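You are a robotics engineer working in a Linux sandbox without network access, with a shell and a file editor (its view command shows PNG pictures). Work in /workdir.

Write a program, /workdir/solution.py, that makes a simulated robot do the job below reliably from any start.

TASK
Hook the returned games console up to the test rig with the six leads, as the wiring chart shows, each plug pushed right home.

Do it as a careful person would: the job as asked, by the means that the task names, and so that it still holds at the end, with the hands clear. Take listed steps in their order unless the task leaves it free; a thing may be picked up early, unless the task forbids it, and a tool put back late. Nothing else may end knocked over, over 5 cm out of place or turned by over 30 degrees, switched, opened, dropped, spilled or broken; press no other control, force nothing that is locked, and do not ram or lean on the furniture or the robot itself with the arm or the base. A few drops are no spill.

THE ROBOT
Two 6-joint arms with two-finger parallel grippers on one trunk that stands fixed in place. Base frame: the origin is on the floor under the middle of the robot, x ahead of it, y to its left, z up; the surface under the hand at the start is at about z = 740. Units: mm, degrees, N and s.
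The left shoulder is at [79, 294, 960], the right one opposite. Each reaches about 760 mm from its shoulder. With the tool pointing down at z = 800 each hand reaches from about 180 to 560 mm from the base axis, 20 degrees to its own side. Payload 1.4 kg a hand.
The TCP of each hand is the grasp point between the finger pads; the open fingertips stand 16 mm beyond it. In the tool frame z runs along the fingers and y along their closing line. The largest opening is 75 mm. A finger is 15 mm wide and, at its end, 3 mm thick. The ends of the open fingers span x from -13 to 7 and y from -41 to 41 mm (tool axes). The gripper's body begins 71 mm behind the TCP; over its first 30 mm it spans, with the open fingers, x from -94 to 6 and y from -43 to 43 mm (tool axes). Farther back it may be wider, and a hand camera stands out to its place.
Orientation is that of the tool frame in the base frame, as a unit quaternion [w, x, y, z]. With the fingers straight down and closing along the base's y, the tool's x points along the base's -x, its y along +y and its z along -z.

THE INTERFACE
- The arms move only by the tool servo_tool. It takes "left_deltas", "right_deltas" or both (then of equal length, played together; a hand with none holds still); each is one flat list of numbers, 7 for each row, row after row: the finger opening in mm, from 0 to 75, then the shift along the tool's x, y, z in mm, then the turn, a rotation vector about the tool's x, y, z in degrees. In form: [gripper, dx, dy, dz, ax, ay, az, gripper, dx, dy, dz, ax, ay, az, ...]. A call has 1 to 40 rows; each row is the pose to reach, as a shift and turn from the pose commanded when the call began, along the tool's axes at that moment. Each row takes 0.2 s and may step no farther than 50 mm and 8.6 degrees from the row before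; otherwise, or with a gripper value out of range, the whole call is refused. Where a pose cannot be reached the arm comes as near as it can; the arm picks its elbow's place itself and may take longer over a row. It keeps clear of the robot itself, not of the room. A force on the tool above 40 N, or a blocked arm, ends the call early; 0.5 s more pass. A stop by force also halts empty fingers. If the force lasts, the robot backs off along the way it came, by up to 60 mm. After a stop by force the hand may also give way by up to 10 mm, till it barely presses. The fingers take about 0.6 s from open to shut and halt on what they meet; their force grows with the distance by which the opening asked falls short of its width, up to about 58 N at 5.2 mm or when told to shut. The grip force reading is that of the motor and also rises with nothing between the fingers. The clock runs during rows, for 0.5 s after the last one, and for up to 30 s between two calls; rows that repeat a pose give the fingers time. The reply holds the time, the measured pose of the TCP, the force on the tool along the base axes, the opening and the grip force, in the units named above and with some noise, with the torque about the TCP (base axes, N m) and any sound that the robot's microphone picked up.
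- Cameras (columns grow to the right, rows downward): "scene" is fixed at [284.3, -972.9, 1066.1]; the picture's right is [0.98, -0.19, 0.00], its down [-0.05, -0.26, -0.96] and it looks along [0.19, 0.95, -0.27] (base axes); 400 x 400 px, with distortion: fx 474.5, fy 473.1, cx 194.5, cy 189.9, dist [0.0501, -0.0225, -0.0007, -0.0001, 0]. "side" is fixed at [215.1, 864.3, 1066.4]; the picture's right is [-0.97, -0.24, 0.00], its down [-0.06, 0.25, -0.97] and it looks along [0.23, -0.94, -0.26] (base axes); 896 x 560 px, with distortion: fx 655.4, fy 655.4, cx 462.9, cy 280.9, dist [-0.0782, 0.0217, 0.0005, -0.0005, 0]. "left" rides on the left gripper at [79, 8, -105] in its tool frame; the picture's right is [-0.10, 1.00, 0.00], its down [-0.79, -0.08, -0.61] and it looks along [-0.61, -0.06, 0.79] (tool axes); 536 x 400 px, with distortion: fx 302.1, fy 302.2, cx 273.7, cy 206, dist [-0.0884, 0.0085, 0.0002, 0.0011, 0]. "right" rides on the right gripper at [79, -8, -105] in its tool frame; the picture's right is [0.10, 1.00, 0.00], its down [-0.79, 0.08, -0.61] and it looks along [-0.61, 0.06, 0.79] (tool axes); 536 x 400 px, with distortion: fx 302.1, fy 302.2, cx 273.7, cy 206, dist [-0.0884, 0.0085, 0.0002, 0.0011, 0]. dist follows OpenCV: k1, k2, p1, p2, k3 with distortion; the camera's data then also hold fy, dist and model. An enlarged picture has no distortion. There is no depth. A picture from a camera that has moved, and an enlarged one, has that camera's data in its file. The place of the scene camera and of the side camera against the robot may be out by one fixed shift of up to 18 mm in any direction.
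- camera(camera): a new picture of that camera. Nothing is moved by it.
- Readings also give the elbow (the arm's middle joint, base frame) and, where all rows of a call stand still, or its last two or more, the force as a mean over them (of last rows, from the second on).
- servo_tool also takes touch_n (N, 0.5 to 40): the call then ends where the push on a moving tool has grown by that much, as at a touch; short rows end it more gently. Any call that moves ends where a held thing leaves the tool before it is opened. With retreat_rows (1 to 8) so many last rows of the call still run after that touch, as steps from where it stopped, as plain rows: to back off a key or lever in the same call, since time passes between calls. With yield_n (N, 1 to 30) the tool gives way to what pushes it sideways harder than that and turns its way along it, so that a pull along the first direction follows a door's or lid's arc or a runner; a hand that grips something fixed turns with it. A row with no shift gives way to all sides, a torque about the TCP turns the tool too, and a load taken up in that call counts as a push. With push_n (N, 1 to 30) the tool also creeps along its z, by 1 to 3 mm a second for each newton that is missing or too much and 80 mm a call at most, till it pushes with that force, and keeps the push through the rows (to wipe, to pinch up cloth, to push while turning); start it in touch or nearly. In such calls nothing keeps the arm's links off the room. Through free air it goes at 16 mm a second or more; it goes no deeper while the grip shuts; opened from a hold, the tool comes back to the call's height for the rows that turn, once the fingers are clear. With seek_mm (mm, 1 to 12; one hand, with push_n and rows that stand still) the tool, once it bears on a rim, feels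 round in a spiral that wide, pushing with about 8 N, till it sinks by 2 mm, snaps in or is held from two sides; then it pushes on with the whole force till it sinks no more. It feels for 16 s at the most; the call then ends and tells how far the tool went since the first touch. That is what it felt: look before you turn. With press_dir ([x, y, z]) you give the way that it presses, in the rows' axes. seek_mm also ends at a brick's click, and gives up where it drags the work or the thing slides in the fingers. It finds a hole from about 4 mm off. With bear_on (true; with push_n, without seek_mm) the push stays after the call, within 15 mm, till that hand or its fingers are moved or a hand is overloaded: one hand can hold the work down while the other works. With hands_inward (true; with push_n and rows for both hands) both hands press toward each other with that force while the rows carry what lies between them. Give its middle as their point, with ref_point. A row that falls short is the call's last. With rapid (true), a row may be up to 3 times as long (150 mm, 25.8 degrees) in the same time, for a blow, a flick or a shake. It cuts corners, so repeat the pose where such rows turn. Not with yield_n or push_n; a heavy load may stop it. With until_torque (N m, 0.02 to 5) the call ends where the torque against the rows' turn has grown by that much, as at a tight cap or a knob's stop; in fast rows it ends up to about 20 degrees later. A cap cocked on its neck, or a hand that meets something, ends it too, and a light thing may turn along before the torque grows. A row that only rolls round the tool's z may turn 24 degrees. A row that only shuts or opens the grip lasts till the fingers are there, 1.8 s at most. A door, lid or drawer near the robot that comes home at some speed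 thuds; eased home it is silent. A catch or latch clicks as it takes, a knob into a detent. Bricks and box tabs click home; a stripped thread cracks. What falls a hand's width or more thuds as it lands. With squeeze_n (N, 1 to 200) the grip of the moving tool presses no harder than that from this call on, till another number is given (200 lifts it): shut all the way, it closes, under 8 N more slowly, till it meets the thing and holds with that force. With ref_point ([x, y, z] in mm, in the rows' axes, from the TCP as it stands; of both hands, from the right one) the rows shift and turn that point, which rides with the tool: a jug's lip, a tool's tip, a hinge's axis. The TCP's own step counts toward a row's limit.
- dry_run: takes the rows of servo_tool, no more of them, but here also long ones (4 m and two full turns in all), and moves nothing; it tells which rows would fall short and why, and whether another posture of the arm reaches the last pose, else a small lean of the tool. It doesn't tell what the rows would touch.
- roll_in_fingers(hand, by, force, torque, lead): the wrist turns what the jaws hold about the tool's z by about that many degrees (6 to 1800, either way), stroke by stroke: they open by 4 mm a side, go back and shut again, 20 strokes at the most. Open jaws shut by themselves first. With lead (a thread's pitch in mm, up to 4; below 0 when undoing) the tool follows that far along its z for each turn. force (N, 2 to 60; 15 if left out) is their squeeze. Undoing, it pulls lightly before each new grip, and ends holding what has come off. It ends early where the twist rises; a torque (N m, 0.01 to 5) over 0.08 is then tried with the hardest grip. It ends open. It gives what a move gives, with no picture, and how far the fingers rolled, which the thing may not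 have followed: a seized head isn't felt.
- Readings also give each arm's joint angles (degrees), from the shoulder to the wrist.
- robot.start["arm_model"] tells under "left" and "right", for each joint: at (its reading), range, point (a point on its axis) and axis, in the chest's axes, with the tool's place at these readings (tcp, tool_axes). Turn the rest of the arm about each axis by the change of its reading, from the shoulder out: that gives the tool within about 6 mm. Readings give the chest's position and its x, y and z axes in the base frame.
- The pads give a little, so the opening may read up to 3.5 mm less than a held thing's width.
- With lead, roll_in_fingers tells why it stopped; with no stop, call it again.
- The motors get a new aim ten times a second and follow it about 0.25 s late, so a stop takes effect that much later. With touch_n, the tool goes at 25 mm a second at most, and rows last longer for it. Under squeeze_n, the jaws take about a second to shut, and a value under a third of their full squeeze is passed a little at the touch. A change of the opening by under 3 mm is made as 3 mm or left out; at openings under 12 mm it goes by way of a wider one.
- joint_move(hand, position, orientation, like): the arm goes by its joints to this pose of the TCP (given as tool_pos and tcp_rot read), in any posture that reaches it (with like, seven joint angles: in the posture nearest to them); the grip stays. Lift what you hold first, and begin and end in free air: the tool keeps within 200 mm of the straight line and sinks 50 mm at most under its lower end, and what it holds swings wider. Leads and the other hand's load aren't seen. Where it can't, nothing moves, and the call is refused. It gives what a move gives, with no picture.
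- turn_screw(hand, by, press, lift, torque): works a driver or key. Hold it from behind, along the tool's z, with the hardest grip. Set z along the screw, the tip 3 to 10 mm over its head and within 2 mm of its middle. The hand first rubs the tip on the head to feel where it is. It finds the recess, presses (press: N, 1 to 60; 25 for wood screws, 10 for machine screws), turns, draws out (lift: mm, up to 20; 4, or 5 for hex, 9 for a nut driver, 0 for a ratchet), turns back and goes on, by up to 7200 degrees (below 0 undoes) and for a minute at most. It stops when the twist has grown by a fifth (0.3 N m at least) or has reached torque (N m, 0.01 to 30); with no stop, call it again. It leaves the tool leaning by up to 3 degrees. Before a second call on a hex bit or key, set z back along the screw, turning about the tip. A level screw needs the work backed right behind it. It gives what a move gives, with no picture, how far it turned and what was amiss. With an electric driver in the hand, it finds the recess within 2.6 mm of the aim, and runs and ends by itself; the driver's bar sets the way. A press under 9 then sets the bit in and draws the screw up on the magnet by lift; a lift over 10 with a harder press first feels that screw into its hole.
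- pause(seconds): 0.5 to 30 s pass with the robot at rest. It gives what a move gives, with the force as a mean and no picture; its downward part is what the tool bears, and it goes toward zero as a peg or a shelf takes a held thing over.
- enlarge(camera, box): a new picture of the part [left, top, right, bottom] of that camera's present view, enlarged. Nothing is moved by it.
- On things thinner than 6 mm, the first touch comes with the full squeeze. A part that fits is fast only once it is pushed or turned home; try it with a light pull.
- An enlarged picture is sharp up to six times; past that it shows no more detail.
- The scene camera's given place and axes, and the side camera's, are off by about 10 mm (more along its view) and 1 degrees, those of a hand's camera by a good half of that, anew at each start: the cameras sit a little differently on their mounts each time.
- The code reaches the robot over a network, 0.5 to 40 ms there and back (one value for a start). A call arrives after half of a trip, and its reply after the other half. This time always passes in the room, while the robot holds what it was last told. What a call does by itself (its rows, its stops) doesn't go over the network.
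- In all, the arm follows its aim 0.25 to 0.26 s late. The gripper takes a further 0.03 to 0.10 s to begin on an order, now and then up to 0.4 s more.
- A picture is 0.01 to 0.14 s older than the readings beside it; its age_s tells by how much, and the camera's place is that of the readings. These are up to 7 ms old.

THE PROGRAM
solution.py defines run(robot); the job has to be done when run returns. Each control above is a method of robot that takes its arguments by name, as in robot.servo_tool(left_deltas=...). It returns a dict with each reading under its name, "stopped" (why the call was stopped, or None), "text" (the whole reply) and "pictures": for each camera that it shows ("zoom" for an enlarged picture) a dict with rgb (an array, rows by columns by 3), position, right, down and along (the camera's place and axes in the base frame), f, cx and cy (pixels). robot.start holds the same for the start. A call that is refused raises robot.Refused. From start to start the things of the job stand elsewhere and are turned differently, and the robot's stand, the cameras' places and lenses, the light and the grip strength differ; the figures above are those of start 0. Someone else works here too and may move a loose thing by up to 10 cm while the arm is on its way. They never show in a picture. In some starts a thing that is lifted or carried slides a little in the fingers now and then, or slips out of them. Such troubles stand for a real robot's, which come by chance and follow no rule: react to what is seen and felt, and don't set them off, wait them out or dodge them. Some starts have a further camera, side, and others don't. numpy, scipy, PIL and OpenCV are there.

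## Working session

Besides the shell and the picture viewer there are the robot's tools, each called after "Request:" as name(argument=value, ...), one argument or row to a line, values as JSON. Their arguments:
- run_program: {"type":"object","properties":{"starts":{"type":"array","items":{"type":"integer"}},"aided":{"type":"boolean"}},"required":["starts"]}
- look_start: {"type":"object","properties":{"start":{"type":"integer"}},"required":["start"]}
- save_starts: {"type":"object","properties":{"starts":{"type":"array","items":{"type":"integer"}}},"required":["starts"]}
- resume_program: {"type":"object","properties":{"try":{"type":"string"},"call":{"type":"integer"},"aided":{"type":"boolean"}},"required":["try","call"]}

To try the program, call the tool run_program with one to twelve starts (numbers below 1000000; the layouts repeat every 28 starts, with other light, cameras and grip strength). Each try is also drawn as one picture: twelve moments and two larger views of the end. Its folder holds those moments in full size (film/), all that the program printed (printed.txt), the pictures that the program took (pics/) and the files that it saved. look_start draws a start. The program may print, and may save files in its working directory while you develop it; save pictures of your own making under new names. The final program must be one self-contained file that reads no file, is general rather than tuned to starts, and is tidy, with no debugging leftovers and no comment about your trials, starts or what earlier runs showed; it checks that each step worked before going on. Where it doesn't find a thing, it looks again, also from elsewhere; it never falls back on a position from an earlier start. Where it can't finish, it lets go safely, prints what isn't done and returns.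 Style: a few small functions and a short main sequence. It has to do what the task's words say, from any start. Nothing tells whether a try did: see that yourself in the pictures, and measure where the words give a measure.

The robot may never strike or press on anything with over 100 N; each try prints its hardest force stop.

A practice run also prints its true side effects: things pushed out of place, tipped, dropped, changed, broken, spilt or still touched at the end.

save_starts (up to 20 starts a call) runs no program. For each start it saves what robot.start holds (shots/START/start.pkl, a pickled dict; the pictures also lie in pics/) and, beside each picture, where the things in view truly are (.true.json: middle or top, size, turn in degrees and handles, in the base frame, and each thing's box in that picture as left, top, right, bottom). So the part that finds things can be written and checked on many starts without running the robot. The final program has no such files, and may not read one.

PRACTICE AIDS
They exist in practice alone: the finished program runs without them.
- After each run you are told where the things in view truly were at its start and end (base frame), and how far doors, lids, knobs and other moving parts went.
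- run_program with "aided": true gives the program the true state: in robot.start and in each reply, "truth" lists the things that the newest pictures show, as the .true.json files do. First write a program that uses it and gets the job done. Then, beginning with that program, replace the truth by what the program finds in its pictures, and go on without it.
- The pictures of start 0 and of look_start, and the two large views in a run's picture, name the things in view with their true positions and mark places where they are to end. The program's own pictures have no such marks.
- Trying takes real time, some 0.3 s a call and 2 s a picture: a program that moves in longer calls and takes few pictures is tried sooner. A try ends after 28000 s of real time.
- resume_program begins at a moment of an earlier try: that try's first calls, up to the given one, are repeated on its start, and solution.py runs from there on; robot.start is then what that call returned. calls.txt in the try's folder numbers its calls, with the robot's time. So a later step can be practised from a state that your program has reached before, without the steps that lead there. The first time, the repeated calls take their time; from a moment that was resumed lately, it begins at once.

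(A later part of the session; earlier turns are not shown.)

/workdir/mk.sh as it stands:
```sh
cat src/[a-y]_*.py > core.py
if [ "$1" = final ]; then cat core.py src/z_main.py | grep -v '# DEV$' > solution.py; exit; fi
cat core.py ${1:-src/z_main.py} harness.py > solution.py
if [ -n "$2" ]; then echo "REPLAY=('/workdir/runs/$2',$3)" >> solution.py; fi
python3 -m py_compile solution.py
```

```bash
cd /workdir && cat src/f_find.py src/g_pick.py
```

```text
# ---------------------------------------------------------------- finding things

def park(hand):
    hand.travel(tool_at((330, hand.sign * 480, 900)), may_stop=True)


def look_from(hand, point, tilt):
    """A view with the open hand at a point, leaning forward by the tilt or as much more as the arm needs."""
    for tool in (tool_at(point, 0, tilt + more) for more in range(0, 30, 4)):
        if hand.can_reach(tool):
            hand.travel(tool, may_stop=True)
            break
    return hand.look()


def squared(view, seen):
    """Where the hand would have to go to reach the origin of a frame that is seen turned, though it stands square."""
    return view.tool[:3, 3] + (seen[:3, 3] - view.tool[:3, 3]) @ seen[:3, :3]


def note_face(hand, view, socket, seen):
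    """Keep the place of the middle of a socket's face, and the turn with which this hand sees it."""
    hand.faces[socket.face] = squared(view, seen) - (0, socket.y, 0)
    hand.turns[socket.face] = pose(-seen[:3, 3]) @ seen


def search_socket(view, socket, guess):
    """The best fit of a socket near the guess or beside it, and the number of marks that agree with it."""
    best = guess, 0
    for z, y in itertools.product((0, 25, -25), (0, -35, 35, -70, 70, -105, 105, -140, 140)):
        fit = fit_socket(view, socket, guess @ pose((0, y, z)), (20, 40, 20, 4, 4, 5), 24)
        best = max(best, fit, key=lambda fit: fit[1])
        if best[1] >= 20:
            break
    return best


def find_face(hand, name, guess):
    """Find the rig's or the console's face round about a guess at its middle.  Tells whether it was found."""
    socket = sorted((socket for socket in SOCKETS if socket.face == name), key=lambda s: -hand.sign * s.y)[1]
    guess = guess + (0, socket.y, 0)
    for x, y, least in ((-115, -40, 17), (-95, 10, 16), (-125, -130, 15), (-125, 60, 15), (-160, -80, 14), (-95, -60, 12)):
        view = look_from(hand, (guess[0] + x, guess[1] + hand.sign * y, 847), 20)
        seen, count = search_socket(view, socket, pose(guess))
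        say(name, 'face', offset(np.eye(4), seen), count)  # DEV
        if count >= least:
            note_face(hand, view, socket, seen)
            return True
    return False


def bench_height(hand):
    """The height of the bench as this hand's motors would read it."""
    return hand.faces["rig"][2] - SOCKET_HEIGHT


def room_before_boxes(hand, points):
    """How far each of these points lies in front of the boxes."""
    console, rig = hand.faces["console"], hand.faces["rig"]
    limit = np.where(abs(points[..., 1] - rig[1]) < 475, rig[0], 999)
    return np.where(abs(points[..., 1] - console[1]) < 160, console[0], limit) - points[..., 0]


def survey(hand, shift=0):
    """Views of the bench on this hand's side, set right by the turn with which the hand sees the boxes."""
    ys = [hand.sign * max(hand.sign * hand.faces["rig"][1] + y + 2 * shift, y / 2 - 25) for y in (440, 255, 70)]
    views = [look_from(hand, (x + shift, y, z), tilt)
             for x, z, tilt, way in ((310, 915, -10, 1), (368, 910, 0, -1), (425, 905, 11, 1)) for y in ys[::way]]
    for view in views:
        view.camera = pose(view.tool[:3, 3]) @ hand.turns["rig"].T @ pose(-view.tool[:3, 3]) @ view.camera
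    return views


def may_be_loose(hand, lead, plug, ports):
    """Whether a plug that is seen there would lie on the open bench, and not in one of the ports."""
    middle = apply(plug, (-lead.body[0] / 2, 0, 0))
    plugged = abs(heading(plug)) < 35 and any(np.linalg.norm((middle - port)[:2]) < 55 for port in ports)
    return middle[0] > 160 and room_before_boxes(hand, middle) > -12 and not plugged


def loose_plugs(hand, views, lead, ports=()):
    """The likely places of the lead's loose plugs, the likeliest first."""
    found = []
    spots = [spot for view in views for spot in spot_plugs(view, lead, bench_height(hand))]
    for score, plug in sorted(spots, key=lambda spot: -spot[0]):
        same = [spot for spot in found if np.linalg.norm(spot[1][:3, 3] - plug[:3, 3]) < 50]
        score *= np.clip(room_before_boxes(hand, plug[:3, 3]) / 30, 0.3, 1)
        if same:
            same[0][0] += 0.3 * score * (same[0][1][:3, 0] @ plug[:3, 0] > 0.8)
        elif may_be_loose(hand, lead, plug, ports):
            found.append([score, plug])
    found.sort(key=lambda spot: (abs(spot[1][1, 3] - hand.faces["rig"][1]) > 550, -spot[0]))
    say(lead.name, [(round(float(s), 2), *np.r_[p[:2, 3], heading(p)].astype(int).tolist()) for s, p in found[:4]])  # DEV
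    return [plug for _, plug in found]


def both_ends(lead, plugs):
    """The ends of a lead that lies stretched out: the likeliest of these plugs, and the one that goes with it."""
    if not plugs:
        return []
    length = lead.cable + 2 * lead.body[0] + 20
    opposite = plugs[0] @ pose((-length, 0, 0), (0, 0, 180))
    others = [plug for plug in plugs if plug[:3, 0] @ opposite[:3, 0] > 0.5
              and -70 < np.linalg.norm(plug[:3, 3] - plugs[0][:3, 3]) - length < 35]
    return [plugs[0], (others + [opposite])[0]]


def lane(ends):
    """Points along a lead that lies stretched out between these ends."""
    return np.linspace(ends[0][:2, 3], ends[1][:2, 3], 50) if ends else np.zeros((50, 2))


def clearance(taken, point):
    """How far a point lies from the nearest of these points on the bench."""
    return np.linalg.norm(np.reshape(taken, (-1, 2)) - point[:2], axis=1).min(initial=99)


def width_kept(hand, views, lead, own, other):
    """The least share of its width that a lead's cable shows near another's lane: little, where it passes under."""
    spine = np.linspace(*((*own[k], bench_height(hand) + 3) for k in (4, -5)), 400)
    points, shares = spine[:, None] + np.outer(np.arange(-60, 60, 0.75), (1, 0, 0)), [1]
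    near = np.array([clearance(other, point) < 50 for point in spine])
    for view in views:
        colours, seen = view.sample(view.pixel(points))
        rows = seen.all(1) & (abs(spine[:, 1] - view.eye[1]) < 170)
        if (rows & near).sum() > 30:
            like = likeness(colours, lead, np.float32(cv2.medianBlur(np.uint8(colours), 41)))
            widths = (like * (room_before_boxes(hand, points) > 15)).sum(1)
            shares.append(widths[rows & near].min() / (np.percentile(widths[rows], 40) + 1))
    return min(shares)


def crossings(hands, views, ends):
    """The pairs of leads of which the first passes under the second."""
    kept = {(a, b): width_kept(hands[a.hand], views[a.hand], a, lane(ends[a]), lane(ends[b]))
            for a, b in itertools.permutations(LEADS, 2)
            if ends[a] and ends[b] and min(clearance(lane(ends[a]), point) for point in lane(ends[b])) < 12}
    return [(a, b) for a, b in kept if kept[a, b] < min(0.4, kept[b, a] - 0.25)]


# ---------------------------------------------------------------- picking up

def steps(xs=(0,), ys=(0,), zs=(0,), rolls=(0,), pitches=(0,), yaws=(0,)):
    return np.array(list(itertools.product(xs, ys, zs, rolls, pitches, yaws)), float)


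def level(plug):
    return pose(plug[:3, 3], (0, 0, heading(plug)))


def grip_spot(lead, plug):
    return apply(plug, (6 - lead.body[0], 0, 0))


def hold_on(lead, back=-4, opening=0, lean=0, yaw=0, tilt=TILT):
    """The tool's pose in a plug's frame, with the fingertips as low as its underside, so far back from its rear."""
    rise = FINGERTIP - lead.body[2] / 2 + opening / 4 * abs(np.sin(np.radians(lean)))
    return pose((-lead.body[0] - back, 0, 0), (lean, 0, 0)) @ tool_at((0, 0, rise), yaw, tilt)


def finger_room(hand, tool, opening):
    """How far the fingers stay from the boxes at this pose of the tool near the bench."""
    points = np.vstack([np.linspace(piece[:4], piece[4:], 8).reshape(-1, 3) for piece in finger_pieces(opening, 0)])
    points = apply(tool, points)
    return room_before_boxes(hand, points[points[:, 2] < points[:, 2].min() + 62]).min()


def plan_hold(hand, lead, plug, back, opening, roll, *angles):
    """The hold on a lying plug that leans most nearly by the roll within the arm's reach, and its room to the boxes."""
    options = []
    for lean, yaw, tilt in itertools.product(*angles):
        hold = hold_on(lead, back, opening, roll + lean, yaw, tilt)
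        room = finger_room(hand, level(plug) @ hold, opening)
        options.append((abs(lean) + min(1.3 * abs(yaw), 33) + tilt + 3 * max(0, 4 - room), hold, room))
        PX.info[id(hold)] = int(roll + lean), yaw, tilt  # DEV
    for _, hold, room in sorted(options, key=lambda option: option[0]):
        if all(hand.can_reach(pose((0, 0, z)) @ level(plug) @ hold) for z in (0, 90)):
            say('  hold', back, PX.info[id(hold)], room)  # DEV
            return hold, room
    return None, -np.inf


def marked_roll(plug):
    return roll_of(plug) if abs(roll_of(plug)) > 12 else 0


def plan_grip(hand, lead, plug, tilt=TILT):
    if abs(roll_of(plug)) > MOST_LEAN:
        return None, -np.inf
    return plan_hold(hand, lead, plug, -4, lead.body[1] + 16, marked_roll(plug),
                     (0, -6, 6, -12, 12), (0, -12, 12, -22, 22), (tilt, TILT + 10))


def plan_pinch(hand, lead, plug, back=12):
    return plan_hold(hand, lead, plug, back, 18, np.clip(marked_roll(plug) / 3, -17, 17),
                     (0, -9, 9, -18, 18), (0, -15, 15, 180), (TILT, TILT + 10))


def tool_over(hand, lead, plug, height):
    """The tool's pose at that height over a grip on a plug or a pinch of its cable, kept off the boxes."""
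    hold = plan_grip(hand, lead, plug)[0]
    hold = plan_pinch(hand, lead, plug)[0] if hold is None else hold
    check(hold is not None, "the plug is out of reach")
    tool = level(plug) @ hold
    return pose(height * upward(tool) + (min(0, room_before_boxes(hand, plug[:3, 3]) - 45), 0, 0)) @ tool


def upward(tool):
    """The steepest way up between the fingers, for a millimetre of height."""
    return (np.array([0, 0, 1]) - tool[2, 1] * tool[:3, 1]) / (1 - tool[2, 1] ** 2)


def fit_rolled(view, lead, plug, bench):
    """A fit near this pose that allows for any roll of the plug and for a wrong distance from the camera."""
    sight = np.r_[unit(apply(np.linalg.inv(level(plug)), view.eye)), 0, 0, 0]
    tries = steps(range(-8, 9, 2), range(-4, 5, 2), rolls=range(-75, 91, 15))
    plug, share = fit_plug(view, lead, level(plug), (14, 8, 10, 60, 3.5, 8),
                           np.vstack([tries + far * sight for far in range(-24, 37, 12)]), bench)
    alike = 90 if len(lead.hole) == 1 else 180
    return plug @ pose(turn=(-alike * round(roll_of(plug) / alike), 0, 0)), share


def see_lying(hand, lead, plug, span, reach, turn):
    """A closer look at a plug that lies within reach and turn of this pose.

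    Gives its pose, the share of its outline that is seen, and how clearly a cable is seen at its rear and its front.
    """
    view = hand.look(apply(plug, (-lead.body[0] / 2, 0, 0)), span)
    yaws = range(-12, 13, 6) if turn > 3 else (0,)
    tries = steps(range(-reach - 2, reach + 3, 2), range(-reach, reach + 1, 2), yaws=yaws)
    tries[:, :3] = tries[:, :3] @ level(plug)[:3, :3].T @ plug[:3, :3]
    seen, share = fit_plug(view, lead, plug, (reach + 2, reach, 5, turn, turn, 2 * turn), tries, hand.bench)
    if share < 0.85:
        other = fit_rolled(view, lead, seen, hand.bench)
        say('  rolled', share, offset(level(seen), other[0]), other[1])  # DEV
        seen, share = other if other[1] > max(share + 0.1, 0.78) else (seen, share)
    say('  plug', seen[:3, 3], heading(seen), int(roll_of(seen)), offset(plug, seen), share)  # DEV
    check(share > 0.45, "no plug is seen there")
    return seen, share, *(cable_behind(view, lead, level(end)) for end in (seen, turned_round(lead, seen)))


def hover(hand, lead, plug, ports):
    """Go over a loose plug that lies about there and find it again from close by."""
    for _ in range(2):
        hand.travel(tool_over(hand, lead, level(plug), 90) @ pose((15, 0, 0)))
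        near = [spot for spot in spot_plugs(hand.look(), lead, bench_height(hand))
                if np.linalg.norm((spot[1] - plug)[:3, 3]) < 45 and may_be_loose(hand, lead, spot[1], ports)]
        plug = max([(0, plug), *near], key=lambda spot: spot[0] + 0.15 * spot[1][:3, 0] @ plug[:3, 0])[1]
        plug, share, rear, front = see_lying(hand, lead, plug, 60, 16, 3.5)
        say('  tail', rear, len(near), front)  # DEV
        check(share > 0.9 or share + max(rear, front) - min(rear, front) / 2 > 1.25, "what lies there isn't the plug")
        check(may_be_loose(hand, lead, plug, ports), "that plug isn't a loose one")
        if rear > front - 0.35:
            hand.grip = lead.body[1] + 30
            hand.line_up(tool_over(hand, lead, plug, 60), (6, 0, -35), 1.5, 1)
            return see_lying(hand, lead, plug, 50, 8, 2)[0]
        plug = turned_round(lead, plug)
    raise Setback("it's unclear which way the plug points")


def close_on(hand, lead, plug, hold, room, opening, leeway):
    """Lower the fingers to the bench at a hold on the plug and shut them.  Gives the plug's pose in the tool's frame."""
    hand.grip, down = opening, (0 if room > 12 else 0.43, 0, 0) - upward(level(plug) @ hold)
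    hand.line_up(pose(-18 * down) @ level(plug) @ hold, 35 * down, 1.5, 3)
    plug = see_lying(hand, lead, plug, 36, 6, 1.5)[0]
    goal = level(plug) @ hold
    for depth in (-7, 5, 9, 13):
        hand.send(hand.aim_for(pose(depth * down) @ goal), speed=30)
        miss = (hand.tool - goal)[:3, 3] - min(depth, 0) * down
        say('  down', depth, miss @ goal[:3, 1], miss[2], 'room', room)  # DEV
        check(abs(miss @ goal[:3, 1]) < leeway and miss[2] < leeway, "something is in the fingers' way", Crowded)
        if depth > 0 and miss[2] + depth > 2.5:
            break
    held = np.linalg.solve(hand.tool, plug)
    hand.send(hand.aim, grip=0, wait=3)
    say('  width', hand.opening - lead.body[1])  # DEV
    return held


def grips(hand, lead):
    return -3 < hand.opening - lead.body[1] < 1


def pick_up(hand, lead, plug, tilt):
    """Take the plug that lies there by its sides.  Gives its pose in the tool's frame."""
    hold, room = plan_grip(hand, lead, plug, tilt)
    check(room > -2, "there is no room for the fingers", Crowded)
    held = close_on(hand, lead, plug, hold, room, lead.body[1] + 16, 6.5)
    check(grips(hand, lead), "the plug isn't squarely between the fingers", Crowded)
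    hand.send(pose((0, 0, 75)) @ hand.aim, speed=100)
    middle, way = apply(held, (-lead.body[0] / 2, 0, 0)) * (1, 0, 1), unit(held[:3, 0] * (1, 0, 1))
    return pose(middle + way * lead.body[0] / 2, (0, np.degrees(np.arctan2(-way[2], way[0])), 0))


def laid_flat(hand, aim, plug, place):
    """The aim that lays a plug, taken up with this aim, at a place, and as nearly upright as the hand can turn it."""
    for share in np.linspace(1, 0, 11):
        goal = place @ pose(turn=(-share * marked_roll(plug), 0, 0)) @ np.linalg.solve(level(plug), aim)
        leaning = np.degrees(np.arcsin(abs(goal[2, 1])))
        if leaning < MOST_LEAN and finger_room(hand, goal, 25) > 0 and hand.can_reach(goal):
            break
    say('  flat', int(roll_of(plug)), share, leaning)  # DEV
    return goal


def let_go(hand):
    """Open the fingers a little and draw them up and away."""
    if hand.grip == 0:
        hand.send(hand.aim, grip=hand.opening + 10, wait=2, may_stop=True)
    if hand.aim[2, 3] < 820:
        clear = pose(30 * unit(upward(hand.aim)) - (6, 0, 0)) @ hand.aim
        hand.send(clear, pose((-14, 0, 850 - clear[2, 3])) @ clear, speed=100, may_stop=True)


def put_back(hand, place):
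    """Lay the held plug where the tool took it up."""
    off_boxes = pose((-max(0, 80 - room_before_boxes(hand, hand.tool[:3, 3])), 0, 0)) @ hand.aim
    over = pose((min(0, off_boxes[0, 3] - place[0, 3]), 0, 75)) @ place
    hand.send(off_boxes, pose((0, 0, over[2, 3] - off_boxes[2, 3])) @ off_boxes, over, pose((0, 0, -70)) @ over, speed=120)
```

```bash
cd /workdir && cat src/h_dock.py src/z_main.py
```

```text
# ---------------------------------------------------------------- plugging in

FAR, NEAR, STEADY = (24, (12, 12, 8, 1.5, 1.5, 3)), (8, (4, 4, 4, 0.7, 0.7, 0.7)), (4, (1.5, 1.5, 1.5, 0.3, 0.3, 0.3))
ASKEW = 24, (20, 20, 15, 4, 4, 5)
SLID = (5, 0.2, 1.5, 2.5, 4, 0.3), steps(range(-13, 14), pitches=range(-15, 16, 3))
TURNED = (1, 0.2, 0.7, 1.5, 3, 0.3), steps(pitches=range(-12, 13, 2))
MAYBE_IN, SURELY_IN, WELL_IN = 0.4, 1.6, 4  # depths of a tip in its hole; at the last the plug stays there by itself
PRESSED = {"console": (16, (8, 3, 2, 0.4, 0.6, 2)), "rig": (12, (4, 3, 2, 0.4, 0.6, 0.6))}


class Dock:
    """A socket and the hand that serves it.  Places are those of the held plug's tip in the socket's frame.

    The motors read the tool's turn wrongly by some degrees.  The face's seen turn tells by how much, so turns are
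    reckoned from it, while shifts go along the base's axes, to which the boxes stand square.
    """

    def __init__(self, hand, socket):
        self.hand, self.socket, self.lead = hand, socket, socket.lead
        self.held, self.rest, self.home, self.tilt, self.roll = None, None, False, TILT, 0

    @property
    def origin(self):
        return self.hand.faces[self.socket.face] + (0, self.socket.y, 0)

    @property
    def turn(self):
        return self.hand.turns[self.socket.face]

    def plan(self):
        """Lean the hand as much as the arm needs to reach the socket: sideways for a round tip, else forward."""
        for k in range(3):
            self.tilt, self.roll = (TILT, -13 * k * self.hand.sign) if len(self.lead.hole) == 1 else (TILT + 5 * k, 0)
            self.held = np.linalg.inv(hold_on(self.lead, tilt=self.tilt))
            if self.hand.can_reach(self.tool_for((self.lead.tip + 25, 0, 0))):
                break
        say('  plan', self.socket.label, self.tilt, self.roll)  # DEV

    def tip(self):
        return self.held @ pose((self.lead.tip, 0, -self.lead.glow))

    def tool_for(self, place, angles=(0, 0, 0)):
        square = pose(place, np.add(angles, (self.roll, 0, 0))) @ np.linalg.inv(self.tip())
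        tool = self.turn @ square
        tool[:3, 3] = self.origin + square[:3, 3]
        return tool

    def where(self):
        square = self.turn.T @ self.hand.tool
        square[:3, 3] = self.hand.tool[:3, 3] - self.origin
        return (square @ self.tip())[:3, 3]

    def frame(self, view):
        """Where the socket appears in a view."""
        return pose(view.tool[:3, 3]) @ self.turn @ pose(self.origin - view.tool[:3, 3])

    def see(self, reach, spread, least=4, view=None):
        """Look at the face again.  Tells whether enough of its marks were seen."""
        if view is None:
            view = self.hand.look()
            view.hide(apply(view.tool @ self.held, body_corners(self.lead, 0.5)))
        seen, count = fit_socket(view, self.socket, self.frame(view), spread, reach)
        say('  face', offset(self.frame(view), seen), count)  # DEV
        if count >= least:
            note_face(self.hand, view, self.socket, seen)
        return count >= least

    def line_up(self, place, within, tries):
        self.hand.line_up(self.tool_for(place), (18, 0, 0), within, tries)

    def aim(self, place, force=0.0, angles=(0, 0, 0)):
        return self.hand.aim_for(self.tool_for(place, angles), (force, 0, 0), self.tip()[:3, 3])

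    def see_held(self, *searches):
        """Find how the plug sits between the pads, by the first of these searches that fits well."""
        hand, held, least = self.hand, self.held, 0.4
        check(grips(hand, self.lead), "the plug has slipped")
        view = hand.look(apply(hand.tool @ held, (-10, 0, 0)), 30)
        for search in searches:
            plug, share = fit_plug(view, self.lead, view.tool @ held, *search, hand.bench, held=True)
            say('  held', offset(view.tool @ held, plug), share, 'w', hand.opening - self.lead.body[1])  # DEV
            if share > least:
                self.held, least = np.linalg.solve(view.tool, plug), share + 0.15
            if share > 0.6:
                break

    def back_off(self):
        self.hand.send(self.aim((-12, *self.where()[1:])), speed=120)


def inspect(dock):
    """Look at the socket with the open hand.  Gives the depth to which a plug's tip is in it, or None if it's empty."""
    hand, lead, face = dock.hand, dock.lead, dock.socket.face
    for x, y in ((-65, 0), (-85, -30), (-85, 30)):
        view = look_from(hand, dock.origin + (x, y, 68), TILT)
        if dock.see(24, (15, 15, 12, 2, 2, 3), 12, view) or dock.see(12, (5, 5, 5, 1, 1, 1.5), 6, view):
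            view = hand.look(dock.origin - (12, 0, 0), 55)
            dock.see(*STEADY, view=view)
            hole = match_mark(view, dock.frame(view), dock.socket, marks(dock.socket)[0], 4, 0.3)
            if hole and hole[2] > 0.92:
                say('  INSPECT', dock.socket.label, dock.home, 'empty', hole[2])  # DEV
                return None
            home = dock.frame(view) @ pose(turn=(dock.roll, 0, 0))
            plug, share = fit_plug(view, lead, home, (8, 1.2, 1, 2 + abs(dock.roll), 0.8, 2),
                                   steps(range(2 - lead.tip, 2), range(-2, 3), range(-2, 3)), hand.bench)
            say('  INSPECT', dock.socket.label, dock.home, offset(home, plug), share, 'hole', hole and round(float(hole[2]), 2))  # DEV
            if share > 0.63:
                return lead.tip + offset(home, plug)[0]
        elif y == 0 and not dock.home:
            find_face(hand, face, hand.faces[face])
    say('  INSPECT', dock.socket.label, dock.home, 'UNKNOWN')  # DEV
    return lead.tip if dock.home else None


def approach(dock):
    """Bring the lifted plug before its socket, turning it only when well off the boxes."""
    hand, ahead = dock.hand, dock.tool_for((-60, 0, 50))
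    hand.send(pose((min(0, ahead[0, 3] - hand.aim[0, 3]), 0, 0)) @ hand.aim, ahead)
    dock.line_up((-35, 0, 28), 3, 4)
    dock.see_held(SLID)
    check(dock.see(*FAR, least=7) or dock.see(*NEAR, least=6) or dock.see(*ASKEW, least=8), "the socket isn't to be seen")
    dock.line_up((-16, 0, 16), 2, 2)
    dock.see(*NEAR)


def come_to(dock, place, within):
    """Line the tip up at a place as the camera sees it."""
    for _ in range(4):
        dock.line_up(place, within, 4)
        if not dock.see(*STEADY):
            dock.see(*NEAR)
        say('  at', dock.where(), truth_near(dock))  # DEV
        if np.linalg.norm((dock.where() - place)[1:]) < 1.3 * within:
            break


def feel_face(dock):
    """Touch the face over the socket, to learn how far along the camera's line of sight the tip is."""
    come_to(dock, (-10, 0, 8), 1)
    dock.hand.send(dock.aim((2, 0, 8)), dock.aim((3.5, 0, 8), 3), speed=15, wait=1)
    dock.see(*NEAR)
    say('  TOUCH', dock.lead.name, dock.where(), truth_near(dock))  # DEV
    sight = apply(np.linalg.inv(dock.held), dock.hand.mount[:3, 3]) * (1, 0, 1)
    dock.held = dock.held @ pose(-dock.where()[0] * sight / sight[0])
    dock.see_held(TURNED, SLID)
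    dock.back_off()


def is_in(dock, depth):
    return dock.where()[0] > depth and np.linalg.norm(dock.where()[1:]) < 3.4


def enter(dock, y, z):
    """Set the tip to the hole with this offset and press lightly."""
    come_to(dock, (-6, y, z), 0.5)
    stroke = [dock.aim((x, y, z)) for x in np.linspace(-6, 0.5, 5)]
    dock.hand.send(*stroke[1:], *(dock.aim((0.5 + force / 5, y, z), force) for force in range(1, 11)), wait=1,
                   may_stop=True)
    dock.see(*PRESSED[dock.socket.face])
    dock.see_held(TURNED, SLID)
    say('  PECK', (y, z), dock.where(), truth_near(dock))  # DEV


def shove(dock, force, rock):
    """Push for a second while rocking the plug about its tip."""
    place = dock.where() + (3, 0, 0)
    aims = [dock.aim(place, max(5, share * force), swing * rock)
            for share, swing in ((0.55, 1), (1, 1), (1, 0.3), (1, -0.6), (1, -1), (0.55, -0.5), (0, 0))]
    dock.hand.send(*aims, speed=740, may_stop=True)


def push_home(dock):
    """Push ever harder till the plug snaps in, or has come out of the hole."""
    hand = dock.hand
    for force in (15, 21, 27, 33, 39):
        depth = MAYBE_IN if force == 15 else SURELY_IN
        for rock in (2 + force / 25) * np.eye(3):
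            shove(dock, force, rock)
            if hand.stopped:
                dock.see(*PRESSED[dock.socket.face])
            say('  shove', force, rock.argmax(), dock.where(), hand.snapped, truth_near(dock))  # DEV
            if hand.snapped or not is_in(dock, depth):
                break
        dock.see(*PRESSED[dock.socket.face])
        say('  PUSH', force, dock.where(), hand.snapped, truth_near(dock))  # DEV
        if hand.snapped or not is_in(dock, SURELY_IN):
            break
        dock.see_held(TURNED, SLID)


def plug_in(dock):
    """Bring the held plug to its socket and push it till it snaps home or stands well in."""
    hand, pushes = dock.hand, 0
    approach(dock)
    for y, z in ((0, 0), (0, 0), (0, 1.4), (0, -1.2), (1.2, 0), (-1.2, 0)):
        if y == z == 0:
            feel_face(dock)
        enter(dock, y, z)
        if is_in(dock, MAYBE_IN) and not hand.snapped:
            push_home(dock)
            pushes += 1
        if hand.snapped or pushes == 3 or is_in(dock, WELL_IN):
            break
        dock.back_off()


def push_again(dock, depth):
    """Grip a plug that stands part way in its socket afresh, and push it home."""
    hand, lead = dock.hand, dock.lead
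    dock.plan()
    hand.grip = lead.body[1] + 16
    dock.line_up((depth - 10, 0, 35), 2, 2)
    dock.see(*NEAR)
    come_to(dock, (depth, 0, 0), 0.8)
    hand.send(hand.aim, grip=0, wait=3)
    check(grips(hand, lead), "the plug isn't squarely between the fingers")
    push_home(dock)


def serve(dock, work, *arguments):
    """Work on a plug and note whether it snapped home.  One that won't stay in its socket is laid back on the bench."""
    hand = dock.hand
    hand.snapped = False
    with suppress(Setback):
        work(dock, *arguments)
    hand.relax()
    dock.home = hand.snapped
    say('  DONE', dock.home, dock.where())  # DEV
    if not dock.home and not is_in(dock, WELL_IN) and hand.grip == 0 and hand.opening > 3:
        put_back(hand, dock.rest)


def truth_near(dock):  # DEV
    found = plugs_true(dock.hand.robot.last, dock.lead.name)  # DEV
    return [np.r_[c, (y + 180) % 360 - 180, t or 0] for c, y, t in found if np.linalg.norm(c - dock.hand.tool[:3, 3]) < 60]  # DEV


# ---------------------------------------------------------------- the job

Job = namedtuple("Job", "hand lead docks taken")  # taken: points on the bench that the other leads take up


def ports(job):
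    return [dock.origin for dock in job.docks if dock.home]


def inner_first(hand, ends):
    return sorted(ends, key=lambda plug: plug[1, 3] * hand.sign)


def first_end_first(job, ends):
    """A lead's ends in their order: the console's first, unless that leaves much slack or the other out of reach."""
    inner, outer = inner_first(job.hand, ends)
    spans = [np.linalg.norm(dock.origin - (70, 0, 0) - other[:3, 3]) for dock, other in zip(job.docks, (outer, inner))]
    dragged = outer @ pose((min(0, job.lead.cable - spans[0]), 0, 0))
    handy = job.hand.strain(dragged @ hold_on(job.lead)) < 8
    say('  ends', spans, job.hand.strain(dragged @ hold_on(job.lead)), job.hand.strain(outer @ hold_on(job.lead)))  # DEV
    return [inner, outer] if handy and spans[0] + 120 > spans[1] else [outer, inner]


def find_plug(job, attempt):
    """Go over one of the lead's loose plugs and give its pose."""
    plugs = loose_plugs(job.hand, survey(job.hand, (0, 20, -20)[attempt % 3]), job.lead, ports(job))
    if plugs and not ports(job):
        ends = first_end_first(job, both_ends(job.lead, plugs))
        plugs = ends + [plug for plug in plugs if not any(plug is end for end in ends)]
    for plug in [plug for plug in plugs if may_be_loose(job.hand, job.lead, plug, ports(job))][:4]:
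        with suppress(Setback):
            say('  try', job.lead.name, plug[:2, 3], heading(plug))  # DEV
            return hover(job.hand, job.lead, plug, ports(job))
    raise Setback("no loose plug is to be seen")


def freer_place(job, plug, pinch):
    """A pose near a plug's where it would lie handier for the arm and clearer of the boxes and the other cables.

    A rolled plug is to go well forward, to draw out the bends of its cable that keep it so.
    """
    def placed(shift, turn):
        return pose(spot + shift, (0, 0, turn)) @ pose(-spot) @ level(plug)

    def worth(move):
        (shift, turn), place, forward = move, placed(*move), move[0] @ plug[:3, 0]
        room = room_before_boxes(hand, apply(place, body_corners(lead, tip=lead.tip))).min()
        tug = sum(np.linalg.norm(spot + shift - port) - max(np.linalg.norm(spot - port), 0.9 * lead.cable)
                  for port in ports(job))
        return (min(clearance(job.taken, spot + shift), 32) + 2 * min(room, 28 + roll) - 3 * max(0, tug)
                - 2 * max(-5, hand.strain(place @ hold_on(lead))) - 2 * max(0, hand.strain(place @ pinch))
                - 0.15 * np.linalg.norm(shift) - 0.7 * abs(turn) + 0.25 * min(0, forward) + roll / 150 * forward)

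    hand, lead, spot, roll = job.hand, job.lead, grip_spot(job.lead, plug), min(abs(marked_roll(plug)), 50)
    shifts = [far * pose(turn=(0, 0, way))[:3, 0] for far in (25, 40, 55, 75) for way in range(0, 360, 30)]
    return placed(*max(itertools.product(shifts, (0, -35, 35)), key=worth))


def pull_clear(job, plug, attempt=0):
    """Draw a plug to a freer place by its cable and roll it flat on the way; one on edge either way round by turns."""
    hand, lead, plug = job.hand, job.lead, hover(job.hand, job.lead, plug, ports(job))
    back = 12 if marked_roll(plug) else (12, 22, 32)[attempt % 3]
    if abs(roll_of(plug)) > 60 and attempt % 3 == 1:
        plug = plug @ pose(turn=(180, 0, 0))
    hold, room = plan_pinch(hand, lead, plug, back)
    check(hold is not None, "the plug is out of reach")
    place = freer_place(job, plug, hold)
    say('  PULL', lead.name, grip_spot(lead, plug)[:2], grip_spot(lead, place)[:2], int(heading(place) - heading(plug)), clearance(job.taken, grip_spot(lead, plug)), clearance(job.taken, grip_spot(lead, place)), hand.strain(plug @ hold_on(lead)), hand.strain(place @ hold_on(lead)))  # DEV
    close_on(hand, lead, plug, hold, room, 18, 20)
    goal = laid_flat(hand, hand.aim, plug, place)
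    hand.send(pose((0, 0, 16)) @ hand.aim, pose((0, 0, 16)) @ goal, pose((0, 0, 4)) @ goal, speed=60)


def fill(job, attempt):
    """Take a loose plug to an empty socket; where that fails, leave it ready for another try."""
    hand, plug = job.hand, find_plug(job, attempt)
    dock = [dock for dock in job.docks if not dock.home][-1 if plug[1, 0] * hand.sign > 0 else 0]
    say('==', job.lead.name, dock.socket.label, plug[:2, 3], heading(plug))  # DEV
    dock.plan()
    try:
        dock.held = pick_up(hand, job.lead, plug, dock.tilt)
    except Crowded:
        say('CROWDED', sys.exc_info()[1])  # DEV
        let_go(hand)
        return pull_clear(job, plug, attempt)
    dock.rest = laid_flat(hand, pose((0, 0, -75)) @ hand.aim, plug, level(plug))
    serve(dock, plug_in)


def tend(job, attempt):
    """Look at a lead's two sockets and do the next thing that they need.  Tells whether both plugs were home."""
    for dock in job.docks:
        depth = inspect(dock)
        dock.home = dock.home and depth is not None
        if depth is not None and not dock.home and dock.rest is not None:
            say('== again', dock.socket.label, depth)  # DEV
            serve(dock, push_again, depth)
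            return False
    if all(dock.home for dock in job.docks):
        return True
    fill(job, attempt)
    return False


def connect(job, attempts):
    """Work on a lead till both of its plugs are seen home.  Tells whether they already were."""
    for attempt in attempts:
        with suppress(Setback):
            if tend(job, attempt):
                break
        let_go(job.hand)
    park(job.hand)
    return attempt == attempts[0]


def look_round(hands):
    """Learn how the cameras sit and find the boxes with each hand.  Gives each hand's views of the bench."""
    guess, views = np.array([535, -60, BENCH + SOCKET_HEIGHT]), {}
    for hand in hands.values():
        park(hand)
    for hand in hands.values():
        hand.find_fingertips([look_from(hand, (380, hand.sign * y, 880), -5) for y in (330, 200, 70)])
        check(find_face(hand, "rig", guess), "the rig isn't to be seen")
        guess = hand.faces["rig"]
        check(find_face(hand, "console", guess - (10, 0, 0)), "the console isn't to be seen")
        views[hand.side] = survey(hand)
        park(hand)
    return views


def bow(one, other):
    """Points that a lead takes up when it's plugged into these two docks: its cable's bow, and room by its plugs."""
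    half, turn = (one.origin - other.origin)[1] / 2, np.linspace(0, np.pi, 50)
    deep = np.sqrt(max(0, 2 * ((one.lead.cable + 6) / np.pi) ** 2 - half ** 2))
    cable = (one.origin + other.origin)[:2] / 2 + np.c_[-40 - deep * np.sin(turn), half * np.cos(turn)]
    return [*cable, *(dock.origin[:2] + (x, y) for dock in (one, other) for x in (-55, -35, -15) for y in (-14, 0, 14))]


def hooks(taken, docks, ends):
    """How many of a lead's ends would lie inside a bow and carry its cable along to a socket outside it."""
    def inside(point):
        return cv2.pointPolygonTest(cv2.convexHull(np.float32(taken)), point[:2].tolist(), False) > 0

    return sum(inside(grip_spot(dock.lead, plug)) and not inside(dock.origin - (30, 0, 0))
               for dock, plug in zip(docks, inner_first(docks[0].hand, ends)))


def hindrance(first, later, ends):
    """How much it hampers the work to plug in the first pair of docks before the later one."""
    def crowding(lead, taken, room):
        return sum(max(0, room - clearance(taken, grip_spot(lead, plug))) ** 2 for plug in ends[lead])

    lead, taken, cable = later[0].lead, bow(*first), lane(ends[later[0].lead])
    detours = [sum(np.linalg.norm(dock.origin[:2] - (40, 0) - point) for dock in later) - lead.cable
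               for point in taken if clearance(cable, point) < 7]
    inward = 0 < later[0].socket.y / first[0].socket.y < 1
    return (crowding(lead, taken, 40) + 8 * crowding(first[0].lead, cable, first[0].lead.body[1] / 2 + 16)
            + 0.1 * (max([40] + detours) - 40) ** 2 + 1500 * hooks(taken, later, ends[lead]) + 120 * inward)


def plan_jobs(docks, ends, under):
    """The leads in the order that takes the upper ones first and keeps each clearest of the other cables."""
    pairs = {lead: [dock for dock in docks if dock.lead is lead] for lead in LEADS}
    costs = {(a, b): hindrance(pairs[a], pairs[b], ends) + 1500 * ((a, b) in under)
             for a, b in itertools.permutations(LEADS, 2)}
    say('under', [(a.name, b.name) for a, b in under])  # DEV
    order = min(itertools.permutations(LEADS), key=lambda leads: sum(map(costs.get, itertools.combinations(leads, 2))))
    say('order', [lead.name for lead in order], [(a.name, b.name, int(costs[a, b])) for a, b in itertools.combinations(order, 2) if costs[a, b] > 150])  # DEV
    return [Job(pairs[lead][0].hand, lead, pairs[lead], [point for first in order[:k] for point in bow(*pairs[first])])
            for k, lead in enumerate(order)]


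def make_room(job, ends):
    """Draw this lead's plugs aside where an earlier lead's cable would come to lie over them."""
    covered = [plug for plug in ends[job.lead] if clearance(job.taken, grip_spot(job.lead, plug)) < 18]
    job.taken.extend(point for lead in LEADS if lead is not job.lead for point in lane(ends[lead]))
    for plug in covered:
        with suppress(Setback):
            say('== room', job.lead.name, plug[:2, 3])  # DEV
            pull_clear(job, plug)
        let_go(job.hand)
        park(job.hand)


def run(robot):
    hands = {side: Hand(robot, side) for side in ("left", "right")}
    docks = [Dock(hands[socket.lead.hand], socket) for socket in SOCKETS]
    with suppress(Setback):
        views = look_round(hands)
        ends = {lead: both_ends(lead, loose_plugs(hands[lead.hand], views[lead.hand], lead)) for lead in LEADS}
        jobs = plan_jobs(docks, ends, crossings(hands, views, ends))
        for job in jobs:
            make_room(job, ends)
        for first in range(0, 24, 6):
            untouched = [connect(job, range(first, first + 6)) for job in jobs]
            say('seated', sum(dock.home for dock in docks))  # DEV
            if all(untouched):
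                break
    for dock in docks:
        if not dock.home:
            print(f"Not done: the {dock.lead.name} plug isn't home in {dock.socket.label}.")
```

```bash
cd /workdir && cat harness.py sm.py lint.py
```

```text
# ================================================================ dev harness
import sys, pickle, copy, traceback, time as _time
np.set_printoptions(precision=1, suppress=True, linewidth=200)
def _pack(r):
    r = dict(r); r['pictures'] = {k: dict(p, rgb=cv2.imencode('.png', p['rgb'], [cv2.IMWRITE_PNG_COMPRESSION, 1])[1].tobytes()) for k, p in r.get('pictures', {}).items()}
    return r
def _unpack(r):
    r = dict(r); r['pictures'] = {k: dict(p, rgb=cv2.imdecode(np.frombuffer(p['rgb'], np.uint8), 1)) for k, p in r.get('pictures', {}).items()}
    return r
def load_rec(path):
    out = []
    import glob
    for name in sorted(glob.glob(path + '/rec_*.pkl')):
        with open(name, 'rb') as f:
            while True:
                try: out.append(pickle.load(f))
                except EOFError: break
    return out
class EndOfRecord(BaseException): pass
class FakeRefused(Exception): pass
BUDGET = 1700
class Proxy:
    def __init__(self, robot, replay=None, save=True):
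        self.r = robot; self.n = 0; self.i = 0; self.old = []; self.truth = {}; self.info = {}; self.t = 0
        self.Refused = robot.Refused if robot else FakeRefused
        self.f = open('rec_000.pkl', 'wb') if save else None; self.part = 0
        if replay:
            rec = load_rec(replay[0]); self.old = [e for e in rec[1:] if e[0] <= replay[1]]; first = rec[0]; self.start = _unpack(first[3])
        else:
            self.start = robot.start; first = (0, 'start', {}, _pack(robot.start))
        self.put(first)
    def put(self, e):
        if self.f:
            pickle.dump(e, self.f); self.f.flush()
            if self.f.tell() > 25e6: self.f.close(); self.part += 1; self.f = open('rec_%03d.pkl' % self.part, 'wb')
    def __getattr__(self, name):
        def call(**kw):
            if self.i < len(self.old):
                e = self.old[self.i]; self.i += 1; self.n = e[0]
                assert e[1] == name, ('replay differs', e[0], e[1], name)
                self.put(e)
                if isinstance(e[3], str): raise self.Refused(e[3])
                r = _unpack(e[3])
            else:
                if self.r is None: raise EndOfRecord()
                self.n += 1
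                if self.n > BUDGET: say('seated? budget'); raise SystemExit
                try: r = getattr(self.r, name)(**kw)
                except self.Refused as x:
                    self.put((self.n, name, kw, str(x))); print('REFUSED', name, x); raise
                self.put((self.n, name, kw, _pack(r)))
            self.last = r; self.t = r.get('time', self.t)
            return r
        return call
    @property
    def live(self): return self.i >= len(self.old)
_main = run
PX = None
def say(*a):
    print('[%d %.0fs]' % (PX.n, PX.t), *[round(float(x), 2) if isinstance(x, (float, np.floating)) else x for x in a])
def plugs_true(reply, name):
    t = reply.get('truth'); t = t['things'] if isinstance(t, dict) else t or []
    return [(np.array(x['centre']), x.get('yaw', 0) + 90, x.get('tilt')) for x in t if x['name'] == name + ' plug']
def run(robot):
    global PX
    PX = Proxy(robot, globals().get('REPLAY'))
    try: _main(PX)
    except SystemExit: pass
    except Exception: print(traceback.format_exc())
_say = say
_LOG = []
def say(*a):
    line = '[%d %.0fs] ' % (PX.n, PX.t) + ' '.join(str(round(float(x), 2)) if isinstance(x, (float, np.floating)) else str(x) for x in a)
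    line = ' '.join(line.replace('array(', '').replace('np.float64', '').split()).replace('[ ', '[')
    _LOG.append(line)
    if PX.f:
        with open('log.txt', 'a') as f: f.write(line + '\n')
    if not PX.f and globals().get('LOUD') or 'seated' in line: print(line)

class suppress:
    def __init__(self, kind): self.kind = kind
    def __enter__(self): pass
    def __exit__(self, t, v, tb):
        if t and issubclass(t, self.kind):
            say('FAILED', tb.tb_frame.f_code.co_name, v); return True
"""sm.py run [starts]: one line per job"""
import sys,re,glob
run=int(sys.argv[1]); dirs=[f'runs/{run:03d}_start{s}' for s in sys.argv[2:]] or sorted(glob.glob(f'runs/{run:03d}_start*'),key=lambda d:int(d.split('start')[1]))
for d in dirs:
    out=[];last=None
    for l in open(d+'/log.txt'):
        m=re.match(r'\[(\d+) \d+s\] (.*)',l); n,t=m.groups()
        if t.startswith('=='): w=t.split('[')[0].split()[1:]; out.append(f'|{n} '+(w[0][:3]+'.' if w[0] not in('again','room') else w[0].upper()+'.')+''.join(w[1:])); 
        elif t.startswith('PECK'): out.append('p')
        elif t.startswith('PUSH'): out.append(t.split()[1]+('!' if 'True' in t else ''))
        elif t.startswith('DONE False'): out.append('X')
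        elif t.startswith('CROWDED'): out.append('CROWD:'+t[8:22])
        elif t.startswith('FAILED'):
            k='F:'+t.split()[1][:4]+':'+' '.join(t.split()[2:])[:24]
            if out and out[-1].rstrip('+').endswith(k): out[-1]+='+'
            else: out.append(f'({n}){k}')
        elif 'UNKNOWN' in t: out.append('?'+''.join(t.split()[1:-2]))
        elif t.startswith('seated'): out.append('<'+t+'>')
    print(d[5:],' '.join(out)[:1500],'\n')
import ast,builtins
src=open('/workdir/solution.py').read(); t=ast.parse(src)
names={n.id for n in ast.walk(t) if isinstance(n,ast.Name) and isinstance(n.ctx,ast.Load)}
defs={n.id for n in ast.walk(t) if isinstance(n,ast.Name) and isinstance(n.ctx,ast.Store)}|{n.name for n in ast.walk(t) if isinstance(n,(ast.FunctionDef,ast.ClassDef,ast.ExceptHandler))}|{a.arg for n in ast.walk(t) if isinstance(n,ast.arguments) for a in n.args+n.kwonlyargs+[x for x in (n.vararg,n.kwarg) if x]}|{(a.asname or a.name) for n in ast.walk(t) if isinstance(n,(ast.Import,ast.ImportFrom)) for a in n.names}
print('undefined',names-defs-set(dir(builtins)))
attrs={n.attr for n in ast.walk(t) if isinstance(n,ast.Attribute)}
print('unused',{n.name for n in ast.walk(t) if isinstance(n,(ast.FunctionDef,ast.ClassDef))}-names-attrs)
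```

```bash
cd /workdir && sh mk.sh && python3 lint.py && cp solution.py sol039.py
```

```text
undefined set()
unused {'__exit__', '__enter__', '__getattr__', '__init__', 'live'}
```

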